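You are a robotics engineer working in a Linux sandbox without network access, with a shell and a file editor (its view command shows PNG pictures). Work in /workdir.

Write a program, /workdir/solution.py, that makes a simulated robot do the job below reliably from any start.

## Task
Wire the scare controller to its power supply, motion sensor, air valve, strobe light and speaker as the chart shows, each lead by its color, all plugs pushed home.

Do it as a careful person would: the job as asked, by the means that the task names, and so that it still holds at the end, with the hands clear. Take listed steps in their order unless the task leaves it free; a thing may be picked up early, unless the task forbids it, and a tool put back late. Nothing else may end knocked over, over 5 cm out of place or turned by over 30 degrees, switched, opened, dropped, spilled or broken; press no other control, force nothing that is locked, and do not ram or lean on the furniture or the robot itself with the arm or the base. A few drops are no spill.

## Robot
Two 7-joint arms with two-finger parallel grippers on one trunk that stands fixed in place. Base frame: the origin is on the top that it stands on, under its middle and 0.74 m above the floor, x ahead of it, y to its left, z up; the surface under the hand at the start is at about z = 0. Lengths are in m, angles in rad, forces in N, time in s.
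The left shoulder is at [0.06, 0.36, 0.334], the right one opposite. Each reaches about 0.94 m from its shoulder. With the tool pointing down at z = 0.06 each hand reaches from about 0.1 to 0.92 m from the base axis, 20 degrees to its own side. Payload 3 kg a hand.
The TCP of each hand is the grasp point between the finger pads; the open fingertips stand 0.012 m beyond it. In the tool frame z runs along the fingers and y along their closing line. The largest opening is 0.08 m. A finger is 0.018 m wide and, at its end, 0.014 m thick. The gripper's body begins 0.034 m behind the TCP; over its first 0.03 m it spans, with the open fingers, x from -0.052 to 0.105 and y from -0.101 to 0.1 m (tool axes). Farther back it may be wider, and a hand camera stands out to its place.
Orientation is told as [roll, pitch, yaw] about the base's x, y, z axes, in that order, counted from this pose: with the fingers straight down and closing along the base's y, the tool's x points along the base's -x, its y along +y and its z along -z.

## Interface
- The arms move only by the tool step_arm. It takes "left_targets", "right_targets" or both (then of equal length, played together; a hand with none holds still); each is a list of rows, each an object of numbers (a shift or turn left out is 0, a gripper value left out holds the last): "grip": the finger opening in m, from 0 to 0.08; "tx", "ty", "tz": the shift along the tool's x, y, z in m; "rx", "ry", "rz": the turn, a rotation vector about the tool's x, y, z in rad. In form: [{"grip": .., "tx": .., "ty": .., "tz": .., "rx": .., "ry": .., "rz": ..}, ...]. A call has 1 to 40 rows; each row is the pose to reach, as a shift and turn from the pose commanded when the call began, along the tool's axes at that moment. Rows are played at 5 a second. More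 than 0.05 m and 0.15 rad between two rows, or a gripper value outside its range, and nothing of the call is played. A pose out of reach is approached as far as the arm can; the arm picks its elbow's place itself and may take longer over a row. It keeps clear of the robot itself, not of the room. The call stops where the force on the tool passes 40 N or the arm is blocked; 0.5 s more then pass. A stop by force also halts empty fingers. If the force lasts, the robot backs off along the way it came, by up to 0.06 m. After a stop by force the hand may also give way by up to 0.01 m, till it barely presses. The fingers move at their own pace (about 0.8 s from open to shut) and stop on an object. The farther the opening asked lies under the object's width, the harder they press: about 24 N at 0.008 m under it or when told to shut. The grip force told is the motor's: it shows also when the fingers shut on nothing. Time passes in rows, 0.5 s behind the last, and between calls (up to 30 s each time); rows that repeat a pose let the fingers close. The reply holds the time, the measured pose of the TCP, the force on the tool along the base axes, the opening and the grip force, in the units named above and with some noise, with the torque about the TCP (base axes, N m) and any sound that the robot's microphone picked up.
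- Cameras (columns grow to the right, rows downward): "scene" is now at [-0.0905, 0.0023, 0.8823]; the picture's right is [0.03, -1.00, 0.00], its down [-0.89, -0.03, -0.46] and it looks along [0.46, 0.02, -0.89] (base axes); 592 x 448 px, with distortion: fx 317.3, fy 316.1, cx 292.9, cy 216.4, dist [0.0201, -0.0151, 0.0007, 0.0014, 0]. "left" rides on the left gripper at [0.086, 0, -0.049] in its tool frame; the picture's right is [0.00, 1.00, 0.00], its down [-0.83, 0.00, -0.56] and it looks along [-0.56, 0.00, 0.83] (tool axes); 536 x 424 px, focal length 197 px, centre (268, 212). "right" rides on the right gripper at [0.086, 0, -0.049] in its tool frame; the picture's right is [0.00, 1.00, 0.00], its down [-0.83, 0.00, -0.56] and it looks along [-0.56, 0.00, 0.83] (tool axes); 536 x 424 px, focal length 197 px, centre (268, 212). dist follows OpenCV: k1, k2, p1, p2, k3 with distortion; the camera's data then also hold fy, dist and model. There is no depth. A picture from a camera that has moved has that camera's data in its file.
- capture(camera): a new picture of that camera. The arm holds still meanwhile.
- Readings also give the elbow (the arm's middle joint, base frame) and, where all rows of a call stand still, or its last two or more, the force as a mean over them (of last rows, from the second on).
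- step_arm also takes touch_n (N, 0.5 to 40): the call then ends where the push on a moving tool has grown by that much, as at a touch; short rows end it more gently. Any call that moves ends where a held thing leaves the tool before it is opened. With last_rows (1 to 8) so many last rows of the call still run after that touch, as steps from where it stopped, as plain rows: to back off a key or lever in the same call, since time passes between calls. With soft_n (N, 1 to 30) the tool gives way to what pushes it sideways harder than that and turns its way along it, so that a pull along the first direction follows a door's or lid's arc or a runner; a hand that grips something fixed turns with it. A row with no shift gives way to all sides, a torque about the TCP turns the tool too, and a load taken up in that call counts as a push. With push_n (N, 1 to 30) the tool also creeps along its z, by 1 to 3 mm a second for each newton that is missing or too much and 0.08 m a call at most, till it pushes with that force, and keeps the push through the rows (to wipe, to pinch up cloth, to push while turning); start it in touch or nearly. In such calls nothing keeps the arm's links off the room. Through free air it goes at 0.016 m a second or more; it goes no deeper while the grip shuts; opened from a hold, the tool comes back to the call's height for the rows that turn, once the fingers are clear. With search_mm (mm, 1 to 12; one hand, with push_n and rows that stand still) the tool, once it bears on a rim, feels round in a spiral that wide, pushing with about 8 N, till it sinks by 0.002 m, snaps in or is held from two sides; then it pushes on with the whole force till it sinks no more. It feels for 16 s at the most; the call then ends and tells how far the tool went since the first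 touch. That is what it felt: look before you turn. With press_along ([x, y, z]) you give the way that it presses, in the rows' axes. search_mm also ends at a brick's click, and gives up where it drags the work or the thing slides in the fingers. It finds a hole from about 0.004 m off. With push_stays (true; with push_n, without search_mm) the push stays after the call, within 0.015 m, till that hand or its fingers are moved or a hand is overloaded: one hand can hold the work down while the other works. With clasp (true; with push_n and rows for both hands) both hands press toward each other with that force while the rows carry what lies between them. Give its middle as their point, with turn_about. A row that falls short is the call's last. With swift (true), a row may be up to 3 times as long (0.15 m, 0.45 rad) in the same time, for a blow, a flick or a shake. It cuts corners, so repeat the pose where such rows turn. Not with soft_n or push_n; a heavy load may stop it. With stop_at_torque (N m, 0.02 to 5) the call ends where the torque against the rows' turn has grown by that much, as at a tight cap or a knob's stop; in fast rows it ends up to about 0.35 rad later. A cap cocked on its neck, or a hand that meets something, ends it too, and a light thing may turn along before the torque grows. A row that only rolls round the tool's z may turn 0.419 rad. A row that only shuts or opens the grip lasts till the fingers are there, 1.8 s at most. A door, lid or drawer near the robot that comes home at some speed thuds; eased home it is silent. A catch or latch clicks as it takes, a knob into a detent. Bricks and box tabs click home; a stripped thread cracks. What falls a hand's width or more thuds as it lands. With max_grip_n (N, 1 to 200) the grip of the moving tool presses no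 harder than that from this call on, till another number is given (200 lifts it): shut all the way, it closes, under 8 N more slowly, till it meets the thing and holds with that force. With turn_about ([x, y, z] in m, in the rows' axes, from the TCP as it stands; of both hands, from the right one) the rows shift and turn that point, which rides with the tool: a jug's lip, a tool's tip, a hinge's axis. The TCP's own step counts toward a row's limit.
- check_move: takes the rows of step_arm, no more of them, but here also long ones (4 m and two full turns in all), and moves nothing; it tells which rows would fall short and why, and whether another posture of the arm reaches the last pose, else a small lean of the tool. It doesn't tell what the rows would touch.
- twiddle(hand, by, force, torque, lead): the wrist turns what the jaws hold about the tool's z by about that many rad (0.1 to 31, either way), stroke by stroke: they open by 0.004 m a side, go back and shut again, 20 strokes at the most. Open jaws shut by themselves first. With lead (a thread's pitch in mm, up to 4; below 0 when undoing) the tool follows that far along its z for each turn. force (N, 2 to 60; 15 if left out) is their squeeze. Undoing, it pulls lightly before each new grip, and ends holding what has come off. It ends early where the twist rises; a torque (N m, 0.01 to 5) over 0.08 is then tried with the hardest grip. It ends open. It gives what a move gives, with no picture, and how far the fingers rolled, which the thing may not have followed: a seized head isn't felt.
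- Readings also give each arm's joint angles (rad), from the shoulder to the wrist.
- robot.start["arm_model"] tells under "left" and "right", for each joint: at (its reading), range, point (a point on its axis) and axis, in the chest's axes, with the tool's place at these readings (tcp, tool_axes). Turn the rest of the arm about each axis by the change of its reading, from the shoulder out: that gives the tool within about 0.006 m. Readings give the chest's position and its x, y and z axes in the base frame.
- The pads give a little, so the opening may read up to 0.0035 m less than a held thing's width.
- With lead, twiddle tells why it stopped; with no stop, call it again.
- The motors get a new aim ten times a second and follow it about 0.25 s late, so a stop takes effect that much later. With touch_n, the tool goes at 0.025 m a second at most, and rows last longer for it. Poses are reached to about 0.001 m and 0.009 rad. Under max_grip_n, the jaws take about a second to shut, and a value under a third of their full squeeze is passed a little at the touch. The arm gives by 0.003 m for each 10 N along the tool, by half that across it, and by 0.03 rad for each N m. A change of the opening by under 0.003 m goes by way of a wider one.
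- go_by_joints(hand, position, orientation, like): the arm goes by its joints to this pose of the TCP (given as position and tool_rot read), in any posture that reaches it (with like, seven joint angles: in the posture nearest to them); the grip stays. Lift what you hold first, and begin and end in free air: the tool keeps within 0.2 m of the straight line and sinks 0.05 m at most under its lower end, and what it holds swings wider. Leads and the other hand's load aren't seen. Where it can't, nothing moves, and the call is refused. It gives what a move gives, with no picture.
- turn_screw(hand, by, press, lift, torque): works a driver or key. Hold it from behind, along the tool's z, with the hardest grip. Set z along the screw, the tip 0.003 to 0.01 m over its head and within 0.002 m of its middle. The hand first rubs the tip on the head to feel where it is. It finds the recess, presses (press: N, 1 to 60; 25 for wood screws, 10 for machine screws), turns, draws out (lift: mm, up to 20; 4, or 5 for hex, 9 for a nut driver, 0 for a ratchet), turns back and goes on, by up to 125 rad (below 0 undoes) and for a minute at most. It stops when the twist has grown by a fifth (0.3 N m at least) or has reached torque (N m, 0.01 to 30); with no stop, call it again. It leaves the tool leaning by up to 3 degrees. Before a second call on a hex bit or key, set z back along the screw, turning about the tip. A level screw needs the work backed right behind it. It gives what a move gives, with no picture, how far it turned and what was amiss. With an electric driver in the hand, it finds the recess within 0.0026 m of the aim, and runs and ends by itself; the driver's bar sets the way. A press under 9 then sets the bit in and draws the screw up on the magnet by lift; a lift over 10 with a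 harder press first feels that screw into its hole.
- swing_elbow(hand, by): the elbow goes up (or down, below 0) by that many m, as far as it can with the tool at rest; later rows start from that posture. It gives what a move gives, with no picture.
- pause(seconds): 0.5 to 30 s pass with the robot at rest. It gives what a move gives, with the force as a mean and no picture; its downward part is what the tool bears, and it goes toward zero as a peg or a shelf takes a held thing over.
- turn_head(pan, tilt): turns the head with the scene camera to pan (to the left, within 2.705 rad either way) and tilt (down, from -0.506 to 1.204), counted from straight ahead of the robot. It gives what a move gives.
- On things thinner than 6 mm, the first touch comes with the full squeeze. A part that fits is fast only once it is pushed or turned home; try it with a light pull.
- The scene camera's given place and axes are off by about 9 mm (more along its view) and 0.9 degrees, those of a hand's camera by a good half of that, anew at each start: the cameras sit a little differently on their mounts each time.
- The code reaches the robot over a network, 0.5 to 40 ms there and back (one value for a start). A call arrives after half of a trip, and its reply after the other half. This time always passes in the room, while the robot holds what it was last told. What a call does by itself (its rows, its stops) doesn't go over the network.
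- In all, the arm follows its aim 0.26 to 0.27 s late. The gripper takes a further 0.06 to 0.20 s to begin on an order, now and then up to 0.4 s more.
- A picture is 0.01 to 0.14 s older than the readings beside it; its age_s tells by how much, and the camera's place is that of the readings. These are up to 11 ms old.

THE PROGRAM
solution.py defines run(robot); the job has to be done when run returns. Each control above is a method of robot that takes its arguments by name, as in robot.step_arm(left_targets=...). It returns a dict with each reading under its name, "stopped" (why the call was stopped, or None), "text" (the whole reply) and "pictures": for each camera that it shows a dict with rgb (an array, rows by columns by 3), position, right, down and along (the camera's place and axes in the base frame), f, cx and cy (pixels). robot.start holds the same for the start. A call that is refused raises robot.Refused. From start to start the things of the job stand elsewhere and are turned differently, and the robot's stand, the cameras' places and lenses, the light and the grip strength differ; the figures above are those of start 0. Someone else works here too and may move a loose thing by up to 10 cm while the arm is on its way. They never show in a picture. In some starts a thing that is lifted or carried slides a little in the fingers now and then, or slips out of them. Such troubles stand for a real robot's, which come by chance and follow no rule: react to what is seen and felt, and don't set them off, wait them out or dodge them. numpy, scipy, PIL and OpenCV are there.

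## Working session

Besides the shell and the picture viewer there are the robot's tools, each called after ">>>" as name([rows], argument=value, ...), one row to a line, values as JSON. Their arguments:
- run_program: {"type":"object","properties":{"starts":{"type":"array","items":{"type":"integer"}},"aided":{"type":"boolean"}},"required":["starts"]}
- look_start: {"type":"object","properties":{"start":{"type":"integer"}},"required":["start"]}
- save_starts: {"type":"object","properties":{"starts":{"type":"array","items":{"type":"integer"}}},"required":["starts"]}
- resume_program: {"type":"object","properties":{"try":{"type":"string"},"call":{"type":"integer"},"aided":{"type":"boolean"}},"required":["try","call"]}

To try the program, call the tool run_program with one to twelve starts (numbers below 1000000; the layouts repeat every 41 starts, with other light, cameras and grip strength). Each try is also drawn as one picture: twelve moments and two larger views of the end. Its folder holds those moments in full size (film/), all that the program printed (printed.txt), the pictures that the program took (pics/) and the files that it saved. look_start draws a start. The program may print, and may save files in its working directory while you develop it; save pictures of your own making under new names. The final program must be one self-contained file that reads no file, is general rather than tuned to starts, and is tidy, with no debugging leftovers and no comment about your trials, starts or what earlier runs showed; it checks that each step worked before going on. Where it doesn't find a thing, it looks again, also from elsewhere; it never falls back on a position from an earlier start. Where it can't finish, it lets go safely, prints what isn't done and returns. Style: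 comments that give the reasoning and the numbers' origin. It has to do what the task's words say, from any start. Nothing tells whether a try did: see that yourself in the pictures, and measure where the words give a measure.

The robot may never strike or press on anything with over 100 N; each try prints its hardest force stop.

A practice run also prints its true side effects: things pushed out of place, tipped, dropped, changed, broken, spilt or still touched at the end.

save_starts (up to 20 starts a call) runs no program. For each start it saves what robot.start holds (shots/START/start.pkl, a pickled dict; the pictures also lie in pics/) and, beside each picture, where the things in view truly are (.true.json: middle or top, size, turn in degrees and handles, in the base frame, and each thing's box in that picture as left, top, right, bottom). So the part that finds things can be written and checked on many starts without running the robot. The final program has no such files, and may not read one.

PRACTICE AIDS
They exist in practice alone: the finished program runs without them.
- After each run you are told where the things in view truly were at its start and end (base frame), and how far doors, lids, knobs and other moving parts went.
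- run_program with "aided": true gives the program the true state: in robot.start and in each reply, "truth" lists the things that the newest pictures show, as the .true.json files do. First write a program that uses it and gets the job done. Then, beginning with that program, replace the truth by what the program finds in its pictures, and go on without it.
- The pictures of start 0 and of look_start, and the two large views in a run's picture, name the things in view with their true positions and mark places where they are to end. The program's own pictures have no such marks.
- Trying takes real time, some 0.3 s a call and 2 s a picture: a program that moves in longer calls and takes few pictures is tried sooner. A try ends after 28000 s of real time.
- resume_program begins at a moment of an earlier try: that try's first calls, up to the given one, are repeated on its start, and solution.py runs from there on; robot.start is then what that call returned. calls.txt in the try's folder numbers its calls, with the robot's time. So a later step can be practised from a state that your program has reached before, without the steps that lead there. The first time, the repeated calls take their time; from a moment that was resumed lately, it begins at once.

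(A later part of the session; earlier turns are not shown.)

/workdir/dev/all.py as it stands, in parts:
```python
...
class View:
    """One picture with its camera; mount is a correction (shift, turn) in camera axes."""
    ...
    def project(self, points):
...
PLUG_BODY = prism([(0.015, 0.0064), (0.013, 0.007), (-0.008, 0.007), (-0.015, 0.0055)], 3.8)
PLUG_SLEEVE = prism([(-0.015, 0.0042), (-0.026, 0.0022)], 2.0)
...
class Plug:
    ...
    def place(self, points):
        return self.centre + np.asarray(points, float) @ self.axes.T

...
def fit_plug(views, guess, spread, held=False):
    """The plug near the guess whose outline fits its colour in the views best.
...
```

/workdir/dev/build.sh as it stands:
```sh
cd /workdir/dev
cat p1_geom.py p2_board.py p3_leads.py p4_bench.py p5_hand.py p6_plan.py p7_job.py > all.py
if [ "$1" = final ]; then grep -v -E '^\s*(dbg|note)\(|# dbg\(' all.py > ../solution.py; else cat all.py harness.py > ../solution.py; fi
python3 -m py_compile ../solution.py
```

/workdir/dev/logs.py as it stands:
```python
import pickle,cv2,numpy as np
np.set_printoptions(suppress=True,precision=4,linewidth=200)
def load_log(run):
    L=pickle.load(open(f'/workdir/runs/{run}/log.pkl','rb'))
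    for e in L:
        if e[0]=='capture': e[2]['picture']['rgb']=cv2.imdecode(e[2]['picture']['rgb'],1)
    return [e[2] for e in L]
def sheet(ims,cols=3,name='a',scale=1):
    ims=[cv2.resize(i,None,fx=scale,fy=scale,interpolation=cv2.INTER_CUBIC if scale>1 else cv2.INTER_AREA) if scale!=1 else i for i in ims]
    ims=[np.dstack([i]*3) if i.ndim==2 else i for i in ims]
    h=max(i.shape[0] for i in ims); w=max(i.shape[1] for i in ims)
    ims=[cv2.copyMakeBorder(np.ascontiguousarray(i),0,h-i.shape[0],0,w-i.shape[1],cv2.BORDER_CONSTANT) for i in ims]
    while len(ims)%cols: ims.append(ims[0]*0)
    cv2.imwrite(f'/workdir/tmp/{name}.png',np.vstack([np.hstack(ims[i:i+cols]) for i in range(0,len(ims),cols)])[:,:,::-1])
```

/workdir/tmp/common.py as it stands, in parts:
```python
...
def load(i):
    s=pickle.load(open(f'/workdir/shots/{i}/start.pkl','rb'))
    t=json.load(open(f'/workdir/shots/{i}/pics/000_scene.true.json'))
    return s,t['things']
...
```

```bash
cd /workdir/dev; cat p6_plan.py; cat t61.py t62.py
```

```text
# ---------------------------------------------------------------- planning
STAND_OFF = 0.020    # from a plug's body to the device before the push: the longer pins are 14 mm
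ACROSS, REVERSED, ALONG, ASKEW, CABLE = "across", "reversed", "along", "askew", "cable"
# What the opening reads with a good hold: a plug is 14 by 30 mm, a cable 3.5 mm thick.
HELD_WIDTH = {ACROSS: (0.011, 0.016), REVERSED: (0.011, 0.016), ALONG: (0.011, 0.035),
              ASKEW: (0.002, 0.06), CABLE: (0.001, 0.0055)}


@functools.lru_cache(None)
def hand_outline(opening):
    """Points on the hand's underside, in tool axes."""
    inner = opening / 2

    def both_sides(xs, ys, z):
        return [(x, side * y, z) for x in xs for y in ys for side in (1, -1)]

    return np.array(
        both_sides((-0.009, 0.0, 0.009), inner + np.array([0.0, 0.007, 0.014]), 0.012)  # fingers
        + both_sides((-0.009, 0.009), [inner + 0.016], -0.008)
        + both_sides((-0.011, 0.011), [inner + 0.022], -0.02)
        + both_sides((-0.018, 0.018), np.linspace(0.0, 0.101, 11), -0.034)              # palm
        + both_sides((-0.032, 0.032), np.linspace(0.0, 0.104, 5), -0.06)
        + both_sides([-0.052], (0.0, 0.02), -0.045)                                     # its nose
        + both_sides(np.linspace(0.03, 0.104, 7), (0.0, 0.012, 0.024), -0.036))         # camera


class Obstacles:
    """Boxes that stand on the bench, each turned about the vertical."""

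    def __init__(self, board, filled=(), plugs=()):
        self.boxes = []
        for box in FIXTURES:
            self.add(board.origin, board.yaw, box)
        for socket in filled:            # with the stiff first piece of its cable
            self.add(board.socket(socket), board.yaw, ((-0.05, 0.0), (-0.008, 0.008), (0, 0.0495)))
        for side in (1, -1):             # the arms' bases, with the room that they are given
            self.add(shoulder(side), 0.0, ((-0.2, 0.095), (-0.095, 0.095), (0, 0.4)))
        self.add(np.zeros(3), 0.0, ((-0.2, 0.06), (-0.055, 0.055), (0, 1.0)))        # the mast
        for plug in plugs:
            top = plug.centre[2] + 0.008
            self.add(plug.centre, plug.yaw, ((-0.016, 0.016), (-0.0078, 0.0078), (0, top)))
            self.add(plug.centre, plug.yaw, ((-0.028, 0.028), (-0.003, 0.003), (0, top - 0.005)))
        self.boxes = np.array(self.boxes)

    def add(self, origin, yaw, box):
        middle = origin + turn_z(yaw) @ np.mean(box, axis=1)
        halves = np.ptp(box[:2], axis=1) / 2
        self.boxes.append([*middle[:2], np.cos(yaw), np.sin(yaw), *halves, box[2][1]])

    def gap(self, pose, opening):
        """The least room between the hand and any of them; below 0 they touch."""
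        points = pose[:3] + hand_outline(opening) @ tool_axes(pose).T
        x, y, cos, sin, half_x, half_y, top = self.boxes.T[:, :, None]
        dx, dy = points[:, 0] - x, points[:, 1] - y
        return np.maximum.reduce([abs(dx * cos + dy * sin) - half_x,
                                  abs(dy * cos - dx * sin) - half_y, points[:, 2] - top]).min()


@dataclasses.dataclass
class Grasp:
    """One way to take a plug, or its cable.

    ACROSS takes the body by its sides with the pin ahead: only so can it be plugged in.  The
    hand is 0.2 m long in the way it closes, so next to the board or in a crowd that doesn't
    fit; then the plug is first laid elsewhere, taken REVERSED, ALONG its body, ASKEW or by its
    CABLE.
    """
    hand: Hand
    kind: str
    turn: float                          # from the plug's heading to the tool's
    lean: float
    opening: float
    low: float = 0.0015                  # from the plug's underside up to the fingertips
    offset: tuple = (0.0, 0.0)           # of the fingers from its middle, along the tool's x and y
    cost: float = 0.0

    def pose(self, plug, near):
        """The pose in which the fingers shut; near is a yaw that settles the whole turns."""
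        pose = make_pose(plug.centre, near + wrap(plug.yaw + self.turn - near), self.lean)
        if self.kind == ALONG:           # the fingertips rest on the pin and the sleeve
            up = 0.003
        else:
            radius = 0.002 if self.kind == CABLE else PLUG_HALF_WIDTH
            edge = (0.009 + self.offset[0]) * np.sin(self.lean)      # of the leaning tips
            up = (self.low - radius + edge) / np.cos(self.lean)
        return shifted(pose, tool_axes(pose) @ [*self.offset, -0.012 - up])

    @property
    def lift(self):
        """A plug is lifted over the leads that hang from the sockets; a cable is drawn along."""
        return [0.0, 0.0, 0.018 if self.kind == CABLE else 0.055]

    def shut(self):
        """The grasp as it is once the pads have squared the thing between them."""
        if self.kind == ALONG:
            return self
        return dataclasses.replace(self, turn=np.pi * round(self.turn / np.pi))


@dataclasses.dataclass
class Step:
    """Take the thing (the plug, or a spot on its cable); then plug it in, or lay it down."""
    cost: float
    grasp: Grasp
    plug: Plug
    thing: Plug
    yaw: float                           # of the tool as it takes hold
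    socket: int
    place: np.ndarray = None             # the tool's pose for laying it down
    roll: float = 0.0                    # of the tool at the socket


def in_tool_axes(plug, pose):
    axes = tool_axes(pose)
    return Plug(plug.colour, (plug.centre - pose[:3]) @ axes, axes.T @ plug.axes)


def well_held(lean):
    """A plug as it sits in the hand when all went as planned, in tool axes."""
    flat = Plug(None, [0.0, 0.0, PLUG_HALF_WIDTH], np.eye(3))
    return in_tool_axes(flat, Grasp(None, ACROSS, 0.0, lean, 0.0).pose(flat, 0.0))


def socket_pose(board, socket, held, gap, roll):
    """The tool's pose with the held plug (given in tool axes) level and gap short of home."""
    lean = np.clip(np.arctan2(held.axes[2, 0], -held.axes[0, 0]), 0.05, 0.5)
    pose = make_pose(board.socket(socket), board.yaw, lean, roll)
    pin = tool_axes(pose) @ held.place([PLUG_HALF_LENGTH + 0.006, 0.0, 0.0])
    return shifted(pose, (0.006 - gap) * heading(board.yaw) - pin)


def ways_to_socket(board, socket, hands):
    """{(hand, lean): (roll, cost)}: with which least roll about the pin each of them gets there.

    A roll brings the wrist nearer to the shoulder, but the palm's corner down to the other plugs.
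    That corner is round, and so has some 5 mm more room than the outline tells.
    """
    bare, wired = Obstacles(board), Obstacles(board, set(range(len(SOCKETS))) - {socket})
    ways = {}
    for hand, lean in itertools.product(hands, (LEAN, 0.17, 0.35, 0.09)):
        for roll in -hand.side * np.arange(0.0, 0.37, 0.02):
            poses = [socket_pose(board, socket, well_held(lean), gap, roll)
                     for gap in (0.0, STAND_OFF)]
            if all(hand.reaches(pose) and bare.gap(pose, 0.024) > 0.002
                   and wired.gap(pose, 0.024) > -0.0035 for pose in poses):
                ways[hand, lean] = roll, abs(roll) + 0.4 * hand.strain(poses[1])
                break
    return ways


class Planner:
    """Chooses the next step for one plug, given the bench as it lies.

    Costs are rough odds of a mishap, scaled so that laying a plug elsewhere costs about 1.
    """

    def __init__(self, job, bench, plug, socket, yields_to=None):
        self.job, self.board, self.bench = job, job.board, bench
        self.yields_to = yields_to       # the colour of a lead that is to be plugged in first
        self.plug, self.socket, self.ways = plug, socket, job.ways[socket]
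        self.failures, self.moves = job.failures[socket], job.mishaps[socket, "moved"]
        self.loose = [p for plugs in bench.plugs.values() for p in plugs if p is not plug]
        self.obstacles = Obstacles(self.board, job.filled, self.loose)
        left, right = job.wiring[plug.colour]
        self.side, mate = (1, right) if socket == left else (-1, left)
        # The lead's far end: the other socket, the other plug, or out of sight.
        self.anchored = mate in job.filled
        self.far_end = next((p.centre for p in self.loose if p.colour == plug.colour), None)
        if self.anchored:
            self.far_end = self.board.entry(mate)
        self.course = bench.trace(plug.colour, plug.place([-0.025, 0.0, 0.0]), self.far_end)
        self.others = [colour for colour in HUES if colour != plug.colour]
        self.arches = [colour for colour in self.others if job.filled & set(job.wiring[colour])]
        # Lifted from under a lead that is plugged in, a plug would hook it and pull it out.
        crossings = list(bench.crossings(plug, self.course, self.arches))
        around = plug.place(patch_of(np.arange(-0.08, 0.04, CELL), np.arange(-0.04, 0.04, CELL)))
        if socket in job.caught and bench.cables(around, self.arches).mean() > 0.005:
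            crossings.append(0.04)
        self.pinned_at = max(crossings, default=None)
        self.crossed = len(bench.crossings(plug, self.course, self.others)) > 0

    def holds(self, grasp, thing, margin=0.0):
        """The tool's poses (they differ by whole turns) in which this grasp is clear to make."""
        poses = [grasp.pose(thing, self.side * quarters * np.pi / 2) for quarters in (1, -3)]
        poses = [pose for pose in poses if grasp.hand.reaches(pose, margin)
                 and grasp.hand.reaches(at_height(pose, CARRY_Z), margin)]
        least = margin + (0.0005 if grasp.kind == ALONG else 0.0015)
        return poses if poses and self.obstacles.gap(poses[0], grasp.opening) > least else []

    def loops(self, yaw):
        """Whether a plug that is taken at this yaw is turned to the board the wrong way round.
        That lays a loop in its cable, which may get between the plug and the socket."""
        return self.side * yaw < -np.pi / 2

    def in_the_way(self, grasp, thing):
        """The cost of the cables that lie where the fingers come down and close."""
        pose, inner = grasp.pose(thing, 0.0), grasp.opening / 2

        def share(nearest, colours, steepness=8):
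            across = np.arange(nearest, inner + 0.017, 0.002)
            tips = patch_of(np.arange(-0.01, 0.011, 0.002), np.r_[across, -across], 0.012)
            found = self.bench.cables(pose[:3] + tips @ tool_axes(pose).T, colours)
            return min(0.7, steepness * found.mean()) + 2 * found.mean()

        if grasp.kind == CABLE:
            # The fingertips must get down to the bench, except just behind the plug: there the
            # cable is still high enough to be taken over another that lies flat.
            raised = np.linalg.norm(thing.centre - self.plug.centre) < 0.04
            return max((1.0 if raised else 3.0) * share(0.0, self.others, 20),
                       3.0 * share(0.0, self.arches, 20), 2.0 * share(inner, [thing.colour]))
        if grasp.kind == ALONG:
            return max(0.4 * share(0.014, self.others), share(0.014, self.arches))
        if grasp.kind == ASKEW:
            return max(share(0.007, self.others), 2.0 * share(0.007, self.arches))
        # Fingertips 4.5 mm up pass over a lying cable, though not over one that hangs.
        lying = max(share(0.007, self.others), share(0.0105, [thing.colour]))
        return max((0.4 if grasp.low > 0.004 else 2.0) * lying, share(0.007, self.arches))

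    def rate(self, grasp, thing):
        """The grasp's steps without their sequel, with what speaks against them as cost."""
        poses = self.holds(grasp, thing)
        if not poses:
            return []
        cost = (grasp.cost + self.in_the_way(grasp, thing)
                + 0.3 * (self.obstacles.gap(poses[0], grasp.opening) < 0.003)
                + 0.1 * (grasp.hand is not self.job.hand)
                + 0.5 * self.failures[grasp.kind] + self.failures[grasp.kind, grasp.hand])
        cost += sum(kind == grasp.kind and np.linalg.norm(spot - thing.centre) < 0.02
                    for kind, spot in self.job.awkward)
        if grasp.kind == ASKEW:          # as it is turned, its pin may swing against the board
            swing = 0.029 * abs(np.cos(poses[0][3] - self.board.yaw))
            cost += 1.0 * (self.board.depth(thing.centre) - swing < 0.012)
        if grasp.kind != CABLE:
            cost += max(4.0 * (self.pinned_at is not None), 2.0 * (thing.covered > 0.05),
                        0.6 * self.crossed)
        return [Step(cost + grasp.hand.strain(pose), grasp, self.plug, thing, pose[3], self.socket)
                for pose in poses]

    @staticmethod
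    def by_the_sides(hand, kind, lean):
        """A low hold is the better one: held high, a plug tips when its pin meets the rim."""
        turn = 0.0 if kind == ACROSS else np.pi
        return [Grasp(hand, kind, turn, lean, opening, low, (0.0, aside),
                      abs(lean - LEAN) + 60 * (low - 0.0015) + 10 * (0.028 - opening + abs(aside)))
                for opening, aside in ((0.028, 0.0), (0.022, 0.0), (0.024, 0.002), (0.024, -0.002))
                for low in (0.0015, 0.0045)]

    @staticmethod
    def by_the_ends(hand, turn):
        """Up to 0.2 rad off the plug's axis, the pads hold its end faces.  Farther off, they
        would ride up over its round corners; so there they go down beside the pin and the
        cable, which takes a wider opening, and they turn the plug as they close."""
        off = np.arcsin(abs(np.cos(turn)))
        if off < 0.21:
            kind, opening, cost = ALONG, 0.040, 0.3 + 1.5 * off
        elif 0.36 < off < 1.3:
            opening = round(np.clip(0.014 + 0.026 / np.tan(off), 0.034, 0.08), 3)
            kind, cost = ASKEW, 0.3 + 12 * opening
        else:
            return []
        return [Grasp(hand, kind, turn, lean, opening, 0.003, (back, 0.0),
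                      cost + 0.2 * lean + 30 * abs(back))
                for lean in (0.09, 0.25, 0.33, 0.40) for back in (0.0, -0.003, 0.003, 0.0055)]

    def plug_in(self):
        """The best step that takes the plug straight to its socket, or None."""
        steps = []
        for (hand, lean), (roll, cost) in self.ways.items() if self.plug.match else ():
            for grasp in self.by_the_sides(hand, ACROSS, lean):
                for step in self.rate(grasp, self.plug):
                    step.roll = roll
                    step.cost += cost + 1.2 * self.loops(step.yaw)
                    steps.append(step)
        return min(steps, key=lambda step: step.cost, default=None)

    def ready(self, centre, yaw):
        """Whether a plug that lay there could be taken to its socket, with room to spare."""
        plug = Plug(None, centre, turn_z(yaw))
        return any(not self.loops(pose[3]) for hand, lean in self.ways
                   if lean == LEAN or (hand, LEAN) not in self.ways
                   for pose in self.holds(Grasp(hand, ACROSS, 0.0, lean, 0.034), plug, 0.008))

    def spots(self, trailing):
        """(cost, centre, yaw) of places to lay the plug down, the cheapest first."""
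        plug = self.plug
        grid = patch_of(np.arange(-0.34, -0.09, 0.015), np.arange(-0.40, 0.35, 0.015))
        centres = self.board.to_base(grid.reshape(-1, 3)) + [0.0, 0.0, PLUG_HALF_WIDTH]

        def near(point, reach):
            return np.linalg.norm(centres - point, axis=1, keepdims=True) < reach

        shift = (centres - plug.centre)[:, :2]
        distance = np.linalg.norm(shift, axis=1, keepdims=True)
        if trailing:                     # a dragged plug ends up pointing back the way it came
            yaws = np.arctan2(-shift[:, 1:], -shift[:, :1])
            cost = 9.0 * (distance < 0.06)
            if self.pinned_at is not None:                   # straight back, and well clear
                cost += abs(wrap(yaws - plug.yaw)) + 9.0 * (distance < self.pinned_at + 0.06)
        else:
            turns = np.linspace(-0.9, 0.9, 7)
            yaws = np.tile(plug.yaw + turns, (len(centres), 1))
            cost = 0.35 * abs(turns) + 9.0 * (distance < 0.03)
        cost += 2.0 * distance
        if self.far_end is not None:
            span = np.linalg.norm((centres - self.far_end)[:, :2], axis=1, keepdims=True)
            if self.anchored:            # it must not get taut
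                cost += 9.0 * (span > CABLE_LENGTH[plug.colour] - 0.07)
            else:                        # the stiff cable would push its other plug away
                pushed = np.linalg.norm((plug.centre - self.far_end)[:2]) - span
                cost += 2.0 * np.maximum(pushed - 0.03, 0)
        along = np.stack([np.cos(yaws), np.sin(yaws), 0 * yaws], axis=-1)
        aside = np.cross([0.0, 0.0, 1.0], along)
        under = [self.bench.cables(centres[:, None] + x * along + y * aside, self.others)
                 for x in np.linspace(-0.024, 0.024, 5) for y in np.linspace(-0.028, 0.028, 15)]
        cost += 5.0 * np.mean(under, axis=0)
        for other in self.loose:
            cost += 9.0 * near(other.centre, 0.04)
        if self.yields_to:
            cost += 2.0 * self.job.overhung(centres, self.yields_to, 0.25, 0.01)[:, None]
        for kind, spot in self.job.awkward:
            cost += 0.6 * (kind == ACROSS) * near(spot, 0.06)
        for flat in np.argsort(cost, axis=None):
            at = np.unravel_index(flat, cost.shape)
            if cost[at] > 5.0:
                return
            centre, yaw = centres[at[0]], yaws[at]
            # Let go, the springy cable turns the plug part of the way back to where it would
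            # point by itself; a lead bends over some 0.25 m when its end is moved sideways.
            free = plug.yaw + np.arctan((centre - plug.centre) @ plug.axes[:, 1] / 0.25)
            back = 0.0 if trailing else 0.6 * wrap(free - yaw)
            if all(self.ready(centre, yaw + t) for t in (min(back, 0) - 0.15, max(back, 0) + 0.15)):
                yield cost[at], centre, yaw

    def plug_holds(self):
        """The best step, still without its place, of each sort of grasp on the plug itself."""
        for hand in self.job.hands:
            sorts = [self.by_the_sides(hand, kind, lean)
                     for kind in (ACROSS, REVERSED) for lean in (LEAN, 0.09)]
            facing = self.board.yaw - self.plug.yaw
            turns = [*(facing + np.linspace(-0.16, 0.16, 5)),
                     *(eighths * np.pi / 4 for eighths in (-3, -2, -1, 1, 2, 3))]
            for grasps in sorts + [self.by_the_ends(hand, turn) for turn in turns]:
                rated = [step for grasp in grasps for step in self.rate(grasp, self.plug)]
                if rated and self.plug.match:
                    yield min(rated, key=lambda step: step.cost), 0.0

    def cable_holds(self):
        """The best steps that take the cable, each with how far behind the plug they take it."""
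        course, colour = self.course, self.plug.colour
        behind = 0.025 + lengths_along(course)
        own = self.bench.maps[colour][self.bench.cell(course)]
        rated = []
        for i in range(3, len(course) - 6, 2):
            # Behind a plug in its socket the cable hangs in the air for about 0.1 m.
            hanging = self.anchored and behind[-1] - behind[i] < 0.11
            if hanging or own[i - 3:i + 4].min() < 0.15 or behind[i] < (self.pinned_at or 0) + 0.02:
                continue
            dx, dy, _ = course[max(i - 5, 0)] - course[i + 5]
            spot = Plug(colour, [*course[i, :2], 0.002], turn_z(np.arctan2(dy, dx)))
            # A lead that runs under or beside this one would be taken along with it.
            strip = spot.place(patch_of(np.arange(-0.026, 0.027, CELL), (-0.004, 0.0, 0.004)))
            cost = 0.8 + 3.0 * behind[i] + 3.0 * self.bench.cables(strip, self.others).mean()
            # Where the hand has no room to close across the cable, it closes at a slant.
            for slant in (0.0, 0.5, 0.9):
                opening = round(0.011 + 0.023 * np.tan(slant), 3)
                grasps = [Grasp(hand, CABLE, turn, 0.0, opening, 0.0, cost=cost + 0.5 * slant)
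                          for hand in self.job.hands
                          for turn in {slant, -slant, np.pi + slant, np.pi - slant}]
                steps = [step for grasp in grasps for step in self.rate(grasp, spot)]
                rated += [(step, behind[i]) for step in steps]
                if steps:
                    break
        return sorted(rated, key=lambda pair: pair[0].cost)[:40]

    def sweep(self, start, end):
        """The cost of leads that hang from their sockets in the way of fingers going low."""
        fingers = np.linspace(-0.02, 0.02, 11)
        points = np.linspace(start, end, 12)[:, None, None] + patch_of(fingers, fingers)
        hanging = self.bench.cables(points, self.arches) * (self.board.depth(points) < 0.14)
        return 1.5 * min(1.0, 30 * hanging.mean())

    def way_is_clear(self, step, place):
        grasp = step.grasp
        way = np.linspace(grasp.pose(step.thing, step.yaw), place, 6)[1:-1]
        return self.obstacles.gap(place, grasp.opening) > 0.003 and all(
            self.obstacles.gap(shifted(pose, grasp.lift), 0.0) > 0.0 for pose in way)

    def lay_elsewhere(self):
        """The best step that brings the plug to where it can be taken to its socket, or None."""
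        spots = [list(itertools.islice(self.spots(trailing), 60)) for trailing in (False, True)]
        best = None
        for step, behind in [*self.plug_holds(), *self.cable_holds()]:
            grasp = step.grasp
            trailing = grasp.kind == CABLE and (behind > 0.075 or self.pinned_at is not None)
            for cost, centre, yaw in spots[bool(trailing)]:
                if best and step.cost + cost >= best.cost:
                    break
                middle = [*(centre - behind * heading(yaw))[:2], step.thing.centre[2]]
                place = grasp.shut().pose(Plug(None, middle, turn_z(yaw)), step.yaw)
                spare = CABLE_LENGTH[self.plug.colour] - behind - 0.05
                if self.anchored and np.linalg.norm(middle - self.far_end) > spare:
                    continue
                if grasp.hand.reaches(place, 0.02) and self.way_is_clear(step, place):
                    cost += step.cost + grasp.hand.strain(place)
                    if grasp.kind == CABLE:
                        cost += self.sweep(step.thing.centre, middle)
                    if not best or cost < best.cost:
                        best = dataclasses.replace(step, cost=cost, place=place)
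        return best

    def best_step(self):
        """Plug it in if that is easy; each move that it has had makes the choice less choosy."""
        direct = self.plug_in()
        if direct and direct.cost < 0.8 + 0.4 * self.moves:
            return direct
        moved = self.lay_elsewhere()
        if moved:
            moved.cost += 0.8 + 0.3 * self.moves
        return min(filter(None, (direct, moved)), key=lambda step: step.cost, default=None)
from lib import *
import glob,os
from multiprocessing import Pool
def one(f):
    name=f.split('/')[3]; R=Run(name); T=R.txt; out=[]
    for i,l in enumerate(T):
        if l.startswith('== step'): col=l.split()[3]
        if l.startswith('held'):
            k=int(re.search(r'picture (\d+)',T[i-1]).group(1)); v=R.view(k); pose=R.job.hand.pose
            c=np.array(re.search(r'\[([^\]]*)\]',l).group(1).split(),float); tip=np.radians(float(l.split(']')[1].split()[0]))
            axes=tool_axes(pose); sq=Rotation.from_euler('y',tip).as_matrix()@DOWN
            g=(col,pose[:3]+axes@(c*[1,0,1]),axes@sq)
            P=R.plugs(k,col)
            if not P: continue
            t=min(P,key=lambda t:np.linalg.norm(g[1]-t['centre']))
            sh={c:np.float16(s) for c,s in v.shares.items()}
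            v.__dict__['shares']=sh
            out.append((name,k,v.__dict__,g,t))
    return out
if __name__=='__main__':
    with Pool(6) as p: O=sum(p.map(one,sorted(glob.glob('/workdir/runs/02[0135]_*/log.txt'))),[])
    pickle.dump(O,open('/workdir/tmp/heldcases.pkl','wb')); print(len(O))
from lib import *
import lib
from multiprocessing import Pool
O=pickle.load(open('/workdir/tmp/heldcases.pkl','rb'))
def one(j):
    name,k,d,g,t=O[j]; v=View.__new__(View); v.__dict__.update(d); v.__dict__['shares']={c:np.float32(s) for c,s in d['shares'].items()}
    p=fit_plug([v],Plug(*g),(0.002, 0.0005, 0.003, 0.2, 0.12, 0.02),held=True)
    e=(p.place([0.002*(p.colour in('yellow','green')),0,0])-t['centre'])@p.axes*1000
    dd=(180-t['tilt'])-(90-np.degrees(np.arcsin(p.axes[2,0])))
    return [*e,dd,e[2]+29*np.radians(dd),p.match,p.covered]
if __name__=='__main__':
    np.set_printoptions(precision=2)
    with Pool(6) as p: R=np.array(p.map(one,range(len(O))))
    for k,n in enumerate(('x','y','z','tilt','tip','match')): print(n,np.percentile(R[:,k],[1,5,25,50,75,95,99]))
    print('rms of the good',np.sqrt(np.mean(R[abs(R[:,4])<2.5,4]**2)))
    for o,r in zip(O,R):
        if abs(r[4])>2.5 or abs(r[3])>6: print(o[:2],o[3][0],r)
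```

```bash
cd /workdir/dev; sed -i "s/l.startswith('== step')/l.startswith('== step ')/; s/Pool(6)/Pool(2)/" t61.py; sed -i "s/Pool(6)/Pool(2)/" t62.py; cat lib.py; ls /workdir/runs | tail -60 | tr '\n' ' '; bash build.sh; time python3 t61.py
```

```text
# offline access to a logged run
from logs import *
import re,sys
dbg=note=lambda *a:None
truth_near=lambda p:''
exec(''.join(open(f'/workdir/dev/{f}').read() for f in ('p1_geom.py','p2_board.py','p3_leads.py','p4_bench.py','p5_hand.py','p6_plan.py','p7_job.py')))
WIRING={'black':(0,3),'yellow':(1,2),'green':(4,9),'blue':(5,8),'red':(6,7)}
COL={s:c for c,ss in WIRING.items() for s in ss}
class Run:
    def __init__(s,name):
        s.name=name; s.L=load_log(name); s.txt=open(f'/workdir/runs/{name}/log.txt').read().split('\n')
        sights=[]
        num=lambda t:np.array(t.split(),float)
        s.mount={}; cam='left'
        for l in s.txt:
            m=re.search(r'picture (\d+) (\w+)',l)
            if m: cam=m.group(2)
            if l.startswith('sockets'):
                g=re.findall(r'\[([^\]]*)\]',l); o=num(g[1]); s.mount[cam]=num(g[2])/1000
                s.board=Board(o[0],o[1],float(l.split(']')[2].split()[0]))
        class R:
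            start=s.L[0]
            def capture(r,camera): return {'pictures':{camera:r.pic}}
        s.robot=R(); s.job=Job(s.robot); s.job.board=s.board; s.job.wiring=WIRING
        for h in s.job.hands: h.mount=s.mount[h.name]
    def view(s,i):
        e=s.L[i]; s.job.reading=e['reading']; s.robot.pic=e['picture']; h=s.job.hands[e['camera']=='right']; s.job.hand=h
        return h.look()
    def plugs(s,i,c=None): return [t for t in s.L[i]['truth'] or [] if t['name'].endswith('plug') and (c is None or t['name'].startswith(c))]
    def gaps(s,i):
        out={}
        for t in s.plugs(i):
            c=t['name'].split()[0]
            for k in WIRING[c]:
                d=s.board.socket(k)-t['centre']
                if abs(d[1])<0.007 and abs(d[2])<0.007 and d[0]<0.03: out[k]=0.436+0.002*(c in('yellow','green'))-t['centre'][0]
        return out
    def surveys(s):
        return [i for i,e in enumerate(s.L) if i and 'picture' in e and e['picture']['along'][2]<-0.99 and e['picture']['position'][2]>0.28]
020_start26 020_start27 020_start28 020_start29 020_start30 020_start31 020_start32 020_start33 020_start34 020_start35 021_start0 021_start18 021_start26 021_start3 021_start33 021_start34 021_start35 021_start36 021_start37 021_start38 021_start39 021_start57 022_start40 022_start83 022_start84 022_start86 022_start87 022_start88 022_start89 022_start90 022_start91 022_start92 022_start93 022_start94 023_start54 023_start55 023_start56 023_start58 023_start60 023_start61 023_start62 023_start63 023_start64 023_start90 023_start93 023_start94 024_start62 025_start59 025_start65 025_start66 025_start68 025_start69 025_start70 025_start71 025_start72 025_start73 025_start74 025_start87 025_start92 026_start59 multiprocessing.pool.RemoteTraceback: 
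"""
Traceback (most recent call last):
  File "/workdir/dev/t61.py", line 7, in one
    if l.startswith('== step '): col=l.split()[3]
                                     ~~~~~~~~~^^^
IndexError: list index out of range
"""

The above exception was the direct cause of the following exception:

Traceback (most recent call last):
  File "/workdir/dev/t61.py", line 21, in <module>
    with Pool(2) as p: O=sum(p.map(one,sorted(glob.glob('/workdir/runs/02[0135]_*/log.txt'))),[])
                             ~~~~~^^^^^^^^^^^^^^^^^^^^^^^^^^^^^^^^^^^^^^^^^^^^^^^^^^^^^^^^^^^
IndexError: list index out of range

real	0m23.317s
user	0m37.359s
sys	0m5.278s
```

```bash
cd /workdir/dev; grep -h "^== step" /workdir/runs/02[0135]_*/log.txt | awk 'NF<5' | sort | uniq -c | head; grep -h "^== step" /workdir/runs/025_start59/log.txt | head -3; cat harness.py
```

```text
      9 == step over
      9 == stepping over
== step 53.7 blue 5 along r move 3.17
== step 92.0 blue 8 cable l move 3.34
== step 128.3 yellow 2 along l move 0.93


# ---- development harness
import pickle as _pickle, time as _time, traceback as _tb
np.set_printoptions(suppress=True, precision=4, linewidth=220)
LOG = []
_out = open('log.txt', 'w'); _print = print
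def dbg(*a): _print(*a, file=_out, flush=True)
def print(*a):
    dbg('>>', *a)
    if str(a[0]).startswith(('Not done', 'calls', 'Traceback')): _print(*a)
    else: NOTES.append('!! ' + ' '.join(map(str, a)).replace('Once more for the ', '')[:40])
class _Spy:
    def __init__(s, robot):
        s._r = robot; s.start = robot.start; s.Refused = robot.Refused; s.last = robot.start; s.n = 0; s.checks = 0; s.elbow = 0
        s.truth = robot.start.get('truth')
        LOG.append(('start', None, dict(robot.start)))
    def __getattr__(s, name):
        f = getattr(s._r, name)
        def call(**kw):
            s.n += 1
            r = f(**kw)
            if name == 'check_move':
                s.checks += 1
                if 'fall short' in r['text'] and VERBOSE > 1: dbg('      check:', r['text'][:260].replace('\n', ' '))
                return r
            if name == 'capture':
                s.truth = r.get('truth')
                p = dict(r['pictures'][kw['camera']])
                LOG.append(('capture', s.n, dict(camera=kw['camera'], picture=p, truth=s.truth, reading={k: v for k, v in s.last.items() if k not in ('pictures', 'arm_model')})))
                if VERBOSE: dbg('    #%d picture %d %s' % (s.n, len(LOG) - 1, kw['camera']))
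                return r
            s.last = r; s.elbow = min(s.elbow, r['right_elbow'][1])
            if r['right_elbow'][1] < -0.45: dbg('    ELBOW', r['right_elbow'], r['right_joint angles'])
            h = 'left' if 'left_targets' in kw or kw.get('hand') == 'left' else 'right'
            extra = [l for l in r['text'].split('\n') if not l.startswith(('left_', 'right_', 'chest', 'head', 'clock', 'left joint', 'right joint', 'stopped', 'hardest', 'stops so far'))]
            if VERBOSE: dbg('    #%d %s t=%.1f' % (s.n, h[0], r['clock']), r[h + '_position'], r[h + '_tool_rot'], 'F', r[h + '_ft_force'], 'w', r[h + '_gripper_width'], {k: v for k, v in kw.items() if 'targets' not in k and name != 'go_by_joints' and k != 'press_along'} or '', (r['stopped'] or '')[:110], ' '.join(extra)[:230], ('J %s' % r[h + '_joint angles']) if name == 'go_by_joints' else '')
            return r
        return call
VERBOSE = 1
_run = run
def run(robot):
    global SPY
    SPY = _Spy(robot); t = _time.time()
    try:
        _run(SPY)
    except Exception:
        print(_tb.format_exc())
    finally:
        _print('; '.join(NOTES)[-1100:])
        print('calls', SPY.n, 'checks', SPY.checks, 'real s', round(_time.time() - t), 'clock', SPY.last['clock'], 'elbow', SPY.elbow)
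        for e in LOG:
            if e[0] == 'capture': e[2]['picture']['rgb'] = cv2.imencode('.png', e[2]['picture']['rgb'])[1]
        _pickle.dump(LOG, open('log.pkl', 'wb'))
NOTES = []
def note(*a):
    dbg('==', *a); NOTES.append(' '.join(map(str, a[2:-1] if a[0] == 'step' else a)))
def truth_near(plug):
    T = [t for t in (SPY.truth or []) if t['name'] == plug.colour + ' plug']
    if not T: return ''
    t = min(T, key=lambda t: np.linalg.norm(plug.centre - t['centre']))
    c = plug.place([0.002 * (plug.colour in ('yellow', 'green')), 0, 0])
    return 'ERR %s tilt %s/%.0f yaw %s' % (((c - t['centre']) @ plug.axes * 1000).round(1), t['tilt'], 90 - np.degrees(np.arcsin(plug.axes[2, 0])), t['yaw'])
LIMIT = 2400
def enough(job):
    return job.reading['clock'] > LIMIT or sum(n.startswith('!!') for n in NOTES[-14:]) >= 10
```

```bash
cd /workdir/dev; sed -i "s/if l.startswith('== step '): col/if l.startswith('== step ') and len(l.split())>4: col/" t61.py; time python3 t61.py; time python3 t62.py
```

```text
492
x [-3.99 -1.87 -0.82 -0.26  0.35  1.34  2.55]
y [-0.73 -0.48 -0.14  0.16  0.47  0.82  0.98]
z [-1.66 -0.99 -0.3   0.11  0.53  1.1   3.73]
tilt [-4.71 -2.35 -0.92 -0.22  0.5   1.92  9.07]
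tip [-2.08 -1.22 -0.48 -0.    0.41  1.13  7.38]
match [0.92 0.95 0.97 0.97 0.98 0.98 0.98]
rms of the good 0.6860763981571609
('020_start29', 20) blue [-1.12  0.22 -1.32  7.14  2.29  0.96  0.  ]
('020_start31', 46) red [ 0.9   0.19 -1.65  7.62  2.21  0.94  0.  ]
('020_start34', 179) red [  4.57   0.95   0.01 -30.19 -15.27   0.88   0.  ]
('020_start34', 186) red [ 2.83 -0.2   0.78  5.37  3.5   0.95  0.  ]
('023_start63', 39) yellow [-9.69  0.82  2.86 -7.46 -0.92  0.97  0.02]
('023_start63', 40) yellow [-7.3   0.04  2.2  -6.27 -0.97  0.96  0.  ]
('025_start59', 44) blue [ 0.51  0.41 -1.9  -3.7  -3.77  0.88  0.29]
('025_start59', 155) green [-0.58  0.12  3.85 11.6   9.72  0.93  0.  ]
('025_start59', 178) green [-0.36  0.14  4.23 13.12 10.87  0.92  0.  ]
('025_start59', 189) green [-1.98  0.16  3.26  6.98  6.79  0.97  0.  ]
('025_start59', 190) green [-1.67 -0.2   3.43  7.64  7.3   0.97  0.  ]
('025_start59', 191) green [-2.1   0.65  3.72  8.88  8.22  0.96  0.  ]
('025_start59', 197) green [-1.29  0.2   3.32  7.32  7.02  0.95  0.  ]
('025_start59', 198) green [-1.35 -0.12  3.96  8.38  8.2   0.96  0.  ]
('025_start59', 199) green [-1.3   0.41  4.36 11.03  9.94  0.95  0.  ]
('025_start70', 81) black [-1.93 -1.1  -2.37 14.41  4.92  0.86  0.  ]
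('025_start73', 68) red [ 0.25 -0.1  -2.12 10.97  3.43  0.92  0.  ]
('025_start73', 74) red [-1.58 -0.28  2.91  6.89  6.4   0.91  0.  ]
('025_start92', 56) yellow [-3.53  0.26  1.91  1.83  2.84  0.92  0.  ]
('025_start92', 114) green [-13.44  -0.09   4.3  -10.72  -1.12   0.97   0.  ]
real	0m23.682s
user	0m40.045s
sys	0m4.693s

real	1m2.206s
user	1m59.984s
sys	0m1.896s
```

```bash
cd /workdir/dev; cat > t63.py <<'E'
from lib import *
O=pickle.load(open('/workdir/tmp/heldcases.pkl','rb'))
want=[('020_start29',20),('020_start31',46),('020_start34',179),('020_start34',186),('025_start59',155),('025_start59',178),('025_start59',189),('025_start59',197),('025_start70',81),('025_start73',68),('025_start73',74),('023_start63',39)]
ims=[]
for name,k,d,g,t in O:
    if (name,k) not in want: continue
    v=View.__new__(View); v.__dict__.update(d); v.__dict__['shares']={c:np.float32(s) for c,s in d['shares'].items()}
    G=Plug(*g); p=fit_plug([v],G,(0.002, 0.0005, 0.003, 0.2, 0.12, 0.02),held=True)
    c=v.project(G.centre[None])[0].astype(int); x0,y0=c[0]-40,c[1]-45
    im=cv2.resize(v.rgb[y0:y0+90,x0:x0+80],None,fx=4,fy=4,interpolation=cv2.INTER_CUBIC).copy()
    for q,col in ((G,(255,255,255)),(p,(255,0,255))):
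        for part in (PLUG_BODY,PLUG_SLEEVE):
            h=cv2.convexHull(np.float32((v.project(q.place(part))-[x0,y0]+0.5)*4)).astype(np.int32); cv2.polylines(im,[h],True,col,1)
    cv2.putText(im,f'{name[-7:]} {k}',(2,12),0,0.45,(0,0,0),1)
    ims.append(im)
while len(ims)%4: ims.append(ims[0]*0)
cv2.imwrite('/workdir/tmp/a.png',np.vstack([np.hstack(ims[i:i+4]) for i in range(0,len(ims),4)])[:,:,::-1])
E
python3 t63.py
```

```text
(no output)
```

View /workdir/tmp/a.png

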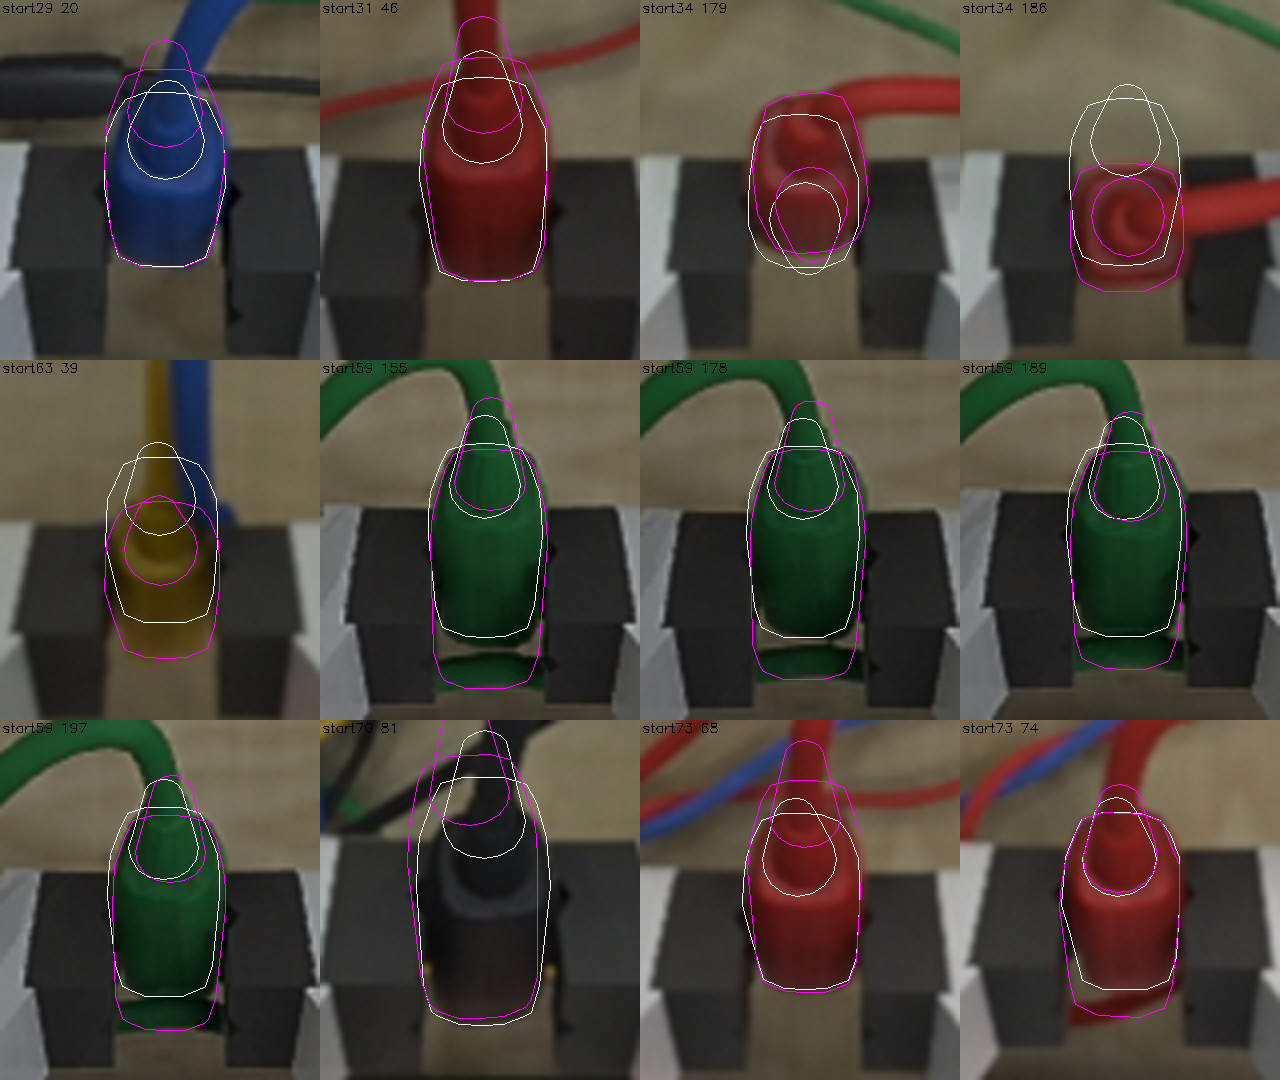

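```bash
cd /workdir/dev; cat ed.py; sed -n 1,175p p1_geom.py | sed -n 95,175p; cat p5_hand.py | sed -n 1,204p
```

```text
def sub(f,a,b):
    s=open(f).read(); assert s.count(a)==1,(f,a,s.count(a)); open(f,'w').write(s.replace(a,b))
def cut(f,a,b,new=''):
    s=open(f).read(); i=s.index(a); j=s.index(b,i); open(f,'w').write(s[:i]+new+s[j:])
        self.axes = turn_z(yaw)

    def to_base(self, points):
        return np.asarray(points, float) @ self.axes.T + self.origin

    def from_base(self, points):
        return (np.asarray(points, float) - self.origin) @ self.axes

    def socket(self, index):
        return self.to_base(SOCKETS[index])

    def entry(self, index):
        """Where the cable leaves a plug that sits in this socket."""
        return self.to_base(SOCKETS[index] - [0.04, 0.0, 0.0])

    def depth(self, points):
        """How far the points lie in front of the devices."""
        return -self.from_base(points)[..., 0]


class View:
    """One picture with its camera; mount is a correction (shift, turn) in camera axes."""

    def __init__(self, picture, mount=np.zeros(6)):
        self.picture = picture
        self.rgb = picture["rgb"]
        axes = np.stack([picture[k] for k in ("right", "down", "along")], axis=1)
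        self.position = picture["position"] + axes @ mount[:3]
        self.axes = axes @ Rotation.from_rotvec(mount[3:]).as_matrix()
        self.focal = np.array([picture["f"], picture.get("fy", picture["f"])])
        self.centre = np.array([picture["cx"], picture["cy"]]) - 0.5
        self.dist = picture.get("dist")
        self.dark = np.zeros(self.rgb.shape[:2], np.uint8)   # where black can't be told
        self.blind = np.zeros_like(self.dark)                # where no loose lead can

    def shares(self):
        shares = colour_shares(self.rgb)
        shares["black"] *= 1 - self.dark
        return shares

    def mark(self, mask, corners):
        """Draw a convex thing into one of the masks."""
        pairs = np.array(list(itertools.combinations(corners, 2)))
        points = np.linspace(pairs[:, 0], pairs[:, 1], 30).reshape(-1, 3)
        points = points[(points - self.position) @ self.axes[:, 2] > 0.02]
        if len(points):
            cv2.fillConvexPoly(mask, cv2.convexHull(np.int32(self.project(points).round())), 1)

    def trusted(self, pixels, colour):
        at = pixels[:, 1], pixels[:, 0]
        return (1.0 - self.blind[at]) * (1.0 - self.dark[at] * (colour == "black"))

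    def slant(self, points):
        """The tangent of the angle between the vertical and the line of sight."""
        line = self.position - points
        return np.linalg.norm(line[..., :2], axis=-1) / line[..., 2]

    def project(self, points):
        local = (np.asarray(points, float) - self.position) @ self.axes
        flat = local[..., :2] / np.maximum(local[..., 2:], 1e-3)
        if self.dist is not None:
            k1, k2, p1, p2, k3 = self.dist
            x, y = flat[..., 0], flat[..., 1]
            r2 = np.minimum(x * x + y * y, 2.0)
            gain = 1 + r2 * (k1 + r2 * (k2 + r2 * k3))
            flat = np.stack([x * gain + 2 * p1 * x * y + p2 * (r2 + 2 * x * x),
                             y * gain + p1 * (r2 + 2 * y * y) + 2 * p2 * x * y], axis=-1)
        return flat * self.focal + self.centre

    def on_level(self, pixels, z):
        """Where the rays through these pixels meet the height z (distortion left out)."""
        flat = (np.asarray(pixels, float) - self.centre) / self.focal
        rays = np.concatenate([flat, np.ones_like(flat[..., :1])], axis=-1) @ self.axes.T
        return self.position + rays * (z - self.position[2]) / np.minimum(rays[..., 2:], -1e-3)

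    def sample(self, image, points, outside=0.0):
        """The image's values at a 2-D array of points in space."""
        pixels = np.clip(self.project(points), -1e4, 1e4).astype(np.float32)
        return cv2.remap(image, pixels[..., 0], pixels[..., 1], cv2.INTER_LINEAR,
                         borderMode=cv2.BORDER_CONSTANT, borderValue=(outside,) * 4)


# ---------------------------------------------------------------- moving
LEAN = 0.26          # lifts the hand's front over the devices, and keeps its camera off the bench
CARRY_Z = 0.105      # the hand and a held plug pass over the devices
HIGH_Z = 0.22        # a move by joints may sink 0.05 m and tilt; the devices are 0.112 m high


class Trouble(Exception):
    """A step did not work out; the bench is looked at anew."""


class Hand:
    """One arm.  Every move is reckoned from the measured pose, so errors don't add up."""

    def __init__(self, job, name, side):
        self.job, self.robot, self.name, self.side = job, job.robot, name, side
        self.mount = np.zeros(6)
        self.yaw = 0.0                   # counted on through half turns, like the wrist joint
        self.elbow_room = False

    def read(self, what):
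        return np.array(self.job.reading[f"{self.name}_{what}"], float)

    @property
    def pose(self):
        yaw, roll, pitch = Rotation.from_euler("xyz", self.read("tool_rot")).as_euler("ZXY")
        return make_pose(self.read("position"), self.yaw + wrap(yaw - self.yaw), -pitch, roll)

    @property
    def width(self):
        return float(self.read("gripper_width"))

    @property
    def holding(self):
        return self.width > 0.001 and self.read("grasp_force") > 3.0

    @property
    def elbow_out(self):
        return self.side * (self.read("elbow") - shoulder(self.side))[1]

    @staticmethod
    def wrist(pose):
        return pose[:3] - 0.207 * tool_axes(pose)[:, 2]

    def span(self, pose):
        """From the shoulder to the last but one joint, which lies 0.088 m aside of the wrist."""
        x, y, z = (self.wrist(pose) - shoulder(self.side)) @ tool_axes(pose)
        return np.hypot(np.hypot(x, y) - 0.088, z)

    def roll(self, pose):
        """About how far the last joint is turned in."""
        arm = self.wrist(pose) - shoulder(self.side)
        return self.side * (np.arctan2(arm[1], arm[0]) - pose[3])

    def crowding(self, pose):
        """The shift that gives the wrist enough room beside the other arm's shoulder."""
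        away = (self.wrist(pose) - shoulder(-self.side)) * [1, 1, 0]
        return away * max(0.19 / np.linalg.norm(away) - 1, 0.0)

    def reaches(self, pose, margin=0.0):
        """A quick judgement from the arm's model: the elbow's range gives spans of 0.213 to
        0.719 m, and the last joint rolls from -2.08 to 3.65 rad.  Under 0.25 m or -1.9 rad, and
        sooner if the hand leans far, the arm helps itself by swinging its elbow out."""
        span, roll = self.span(pose), self.roll(pose)
        least_span, least_roll = 0.25 + 0.5 * max(pose[4] - LEAN, 0.0), -1.9
        if self.elbow_room:
            least_span, least_roll = 0.235, max(-2.4, -1.7 - 15 * (span - 0.235))
        return least_span + margin < span < 0.715 - margin and least_roll < roll < 3.4

    def strain(self, pose):
        """A cost for poses that fold the arm or its wrist tightly, or crowd the other arm."""
        return (0.5 * (self.span(pose) < 0.3) + 0.5 * (self.roll(pose) < -1.9)
                + 20 * np.linalg.norm(self.crowding(pose)))

    def rows(self, poses, grip=None):
        start = self.pose
        axes = tool_axes(start)
        rows = []
        for pose in poses:
            shift = axes.T @ (pose[:3] - start[:3])
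            turn = Rotation.from_matrix(axes.T @ tool_axes(pose)).as_rotvec()
            row = dict(zip(("tx", "ty", "tz", "rx", "ry", "rz"), map(float, np.r_[shift, turn])))
            if grip is not None:
                row["grip"] = float(grip)
            rows.append(row)
        return {self.name + "_targets": rows}

    def eased(self, pose):
        """On its way high over the bench, the hand leans back where the arm would fold tightly."""
        tight = 0.0 if self.elbow_room else max(0.262 - self.span(pose), 0.0)
        return pose - [0, 0, 0, 0, min(6.0 * tight, 0.3) * ramp(pose[2], 0.06, 0.085), 0]

    def path(self, waypoints, step, turn):
        def between(stations, slack):
            poses = [self.pose]
            for pose in stations:
                shift, spin = np.linalg.norm((pose - poses[-1]).reshape(2, 3), axis=1)
                count = np.ceil(max(shift / step, spin / turn, 1) / slack)
                poses += list(np.linspace(poses[-1], pose, int(count) + 1)[1:])
            return poses[1:]

        return between(map(self.eased, between(waypoints, 1.0)), 1.07)

    def can_follow(self, *waypoints):
        try:
            reply = self.robot.check_move(**self.rows(self.path(waypoints, 0.25, 1.0)))
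        except self.robot.Refused:
            return False
        return "fall short" not in reply["text"]

    def play(self, poses, grip=None, **options):
        """One call; tells whether it ran to its end."""
        reply = self.job.reading = self.robot.step_arm(**self.rows(poses, grip), **options)
        self.yaw = poses[-1][3]
        self.yaw = self.pose[3]
        return not reply["stopped"] and "out of reach" not in reply["text"]

    def try_move(self, *waypoints, grip=None, step=0.04, hold=0, **options):
        poses = self.path(waypoints, step, 0.125)
        poses += [poses[-1]] * hold
        while poses:
            changes = np.diff([self.pose, *poses], axis=0).reshape(-1, 2, 3)
            moved, turned = np.cumsum(np.linalg.norm(changes, axis=2), axis=0).T
            # A call has 40 rows at most, and its rotation vectors must stay under half a turn.
            count = min(40, np.searchsorted(turned, 2.7))
            if not self.elbow_room:
                # The elbow may stray as far as the wrist goes.  Beside the wall it is looked
                # after every little while, and set upright again.
                if self.elbow_out > 0.05 and self.pose[2] > 0.075:
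                    note("swing", round(self.elbow_out, 2))
                    self.job.reading = self.robot.swing_elbow(hand=self.name, by=0.1)
                room = max(0.12 - self.elbow_out, 0.06)
                count = min(count, max(np.searchsorted(moved + 0.2 * turned, room), 2))
            if not self.play(poses[:count], grip, **options):
                return False
            poses = poses[count:]
        return True

    def move(self, *waypoints, **options):
        if not self.try_move(*waypoints, **options):
            raise Trouble(self.job.reading["stopped"] or "a pose is out of reach")

    def rise(self):
        """Lift the hand well clear of the bench; tells whether it is up."""
        if self.pose[2] < HIGH_Z - 0.01:
            self.try_move(shifted(self.pose, [0.0, 0.0, 0.02]),
                          at_height(shifted(self.pose, self.crowding(self.pose)), HIGH_Z))
        return self.pose[2] >= HIGH_Z - 0.01

    def travel(self, pose):
        """Go to a pose high over the bench and arrive with the elbow upright.  Left to
        itself, the elbow wanders from move to move, and in time it would meet the wall."""
        if not self.rise():
            note("cannot rise")
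            self.try_move(at_height(pose, self.pose[2] + 0.15))
        inward = -self.roll(make_pose(pose[:3]))
        turn = Rotation.from_matrix(tool_axes(pose) @ DOWN).as_euler("xyz")
        try:
            self.job.reading = self.robot.go_by_joints(
                hand=self.name, position=pose[:3].tolist(), orientation=turn.tolist(),
                like=[inward, 0.3, 0.0, 1.9, 0.0, 1.2, inward])
            self.yaw = pose[3]
        except self.robot.Refused:
            note("go_by_joints refused")
            self.move(pose)
        if self.job.reading["stopped"]:
            raise Trouble(self.job.reading["stopped"])

    def lower(self, pose, touch_n=4.0):
        """Go down the last bit gently; gives how far above the pose the hand has ended."""
        creep = [shifted(pose, [0.0, 0.0, 0.001 * mm]) for mm in range(4, -1, -1)]
        self.try_move(*creep, step=0.0025, touch_n=touch_n)
        return self.pose[2] - pose[2]

    def press(self, direction, force, **options):
        along = direction @ tool_axes(self.pose)
        self.play([self.pose] * 5, push_n=force, press_along=along.tolist(), **options)

    def grip(self, opening):
        if not self.play([self.pose], opening):              # a stop halts the fingers too
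            self.play([self.pose], opening)

    def withdraw(self, opening):
        """Leave a plug in its socket.  A press leaves the arm's aim some 7 mm ahead of the
        hand, and the next move makes up for that: so this one must lead away from the device."""
        self.grip(opening)
        back = shifted(self.pose, -0.009 * heading(self.job.board.yaw))
        self.move(shifted(back, [0.0, 0.0, 0.003]), at_height(back, CARRY_Z + 0.01), step=0.025)

    def look(self):
        view = View(self.robot.capture(camera=self.name)["pictures"][self.name], self.mount)
        pose, inner = self.pose, self.width / 2
        for side in (1, -1):             # the pads are dark, and they mirror any plug's colour
            finger = ((-0.0095, 0.0095), (side * (inner - 0.001), side * (inner + 0.015)),
                      (-0.034, 0.0125))
            view.mark(view.blind, pose[:3] + box_corners(finger) @ tool_axes(pose).T)
        view.dark |= view.blind
        board = self.job.board
        for box in (PLATE, DEVICES):
            view.mark(view.dark, board.to_base(box_corners(box)))
        for socket in self.job.filled:
            view.mark(view.blind, board.to_base(SOCKETS[socket] + box_corners(SEATED_PLUG)))
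        return view
```

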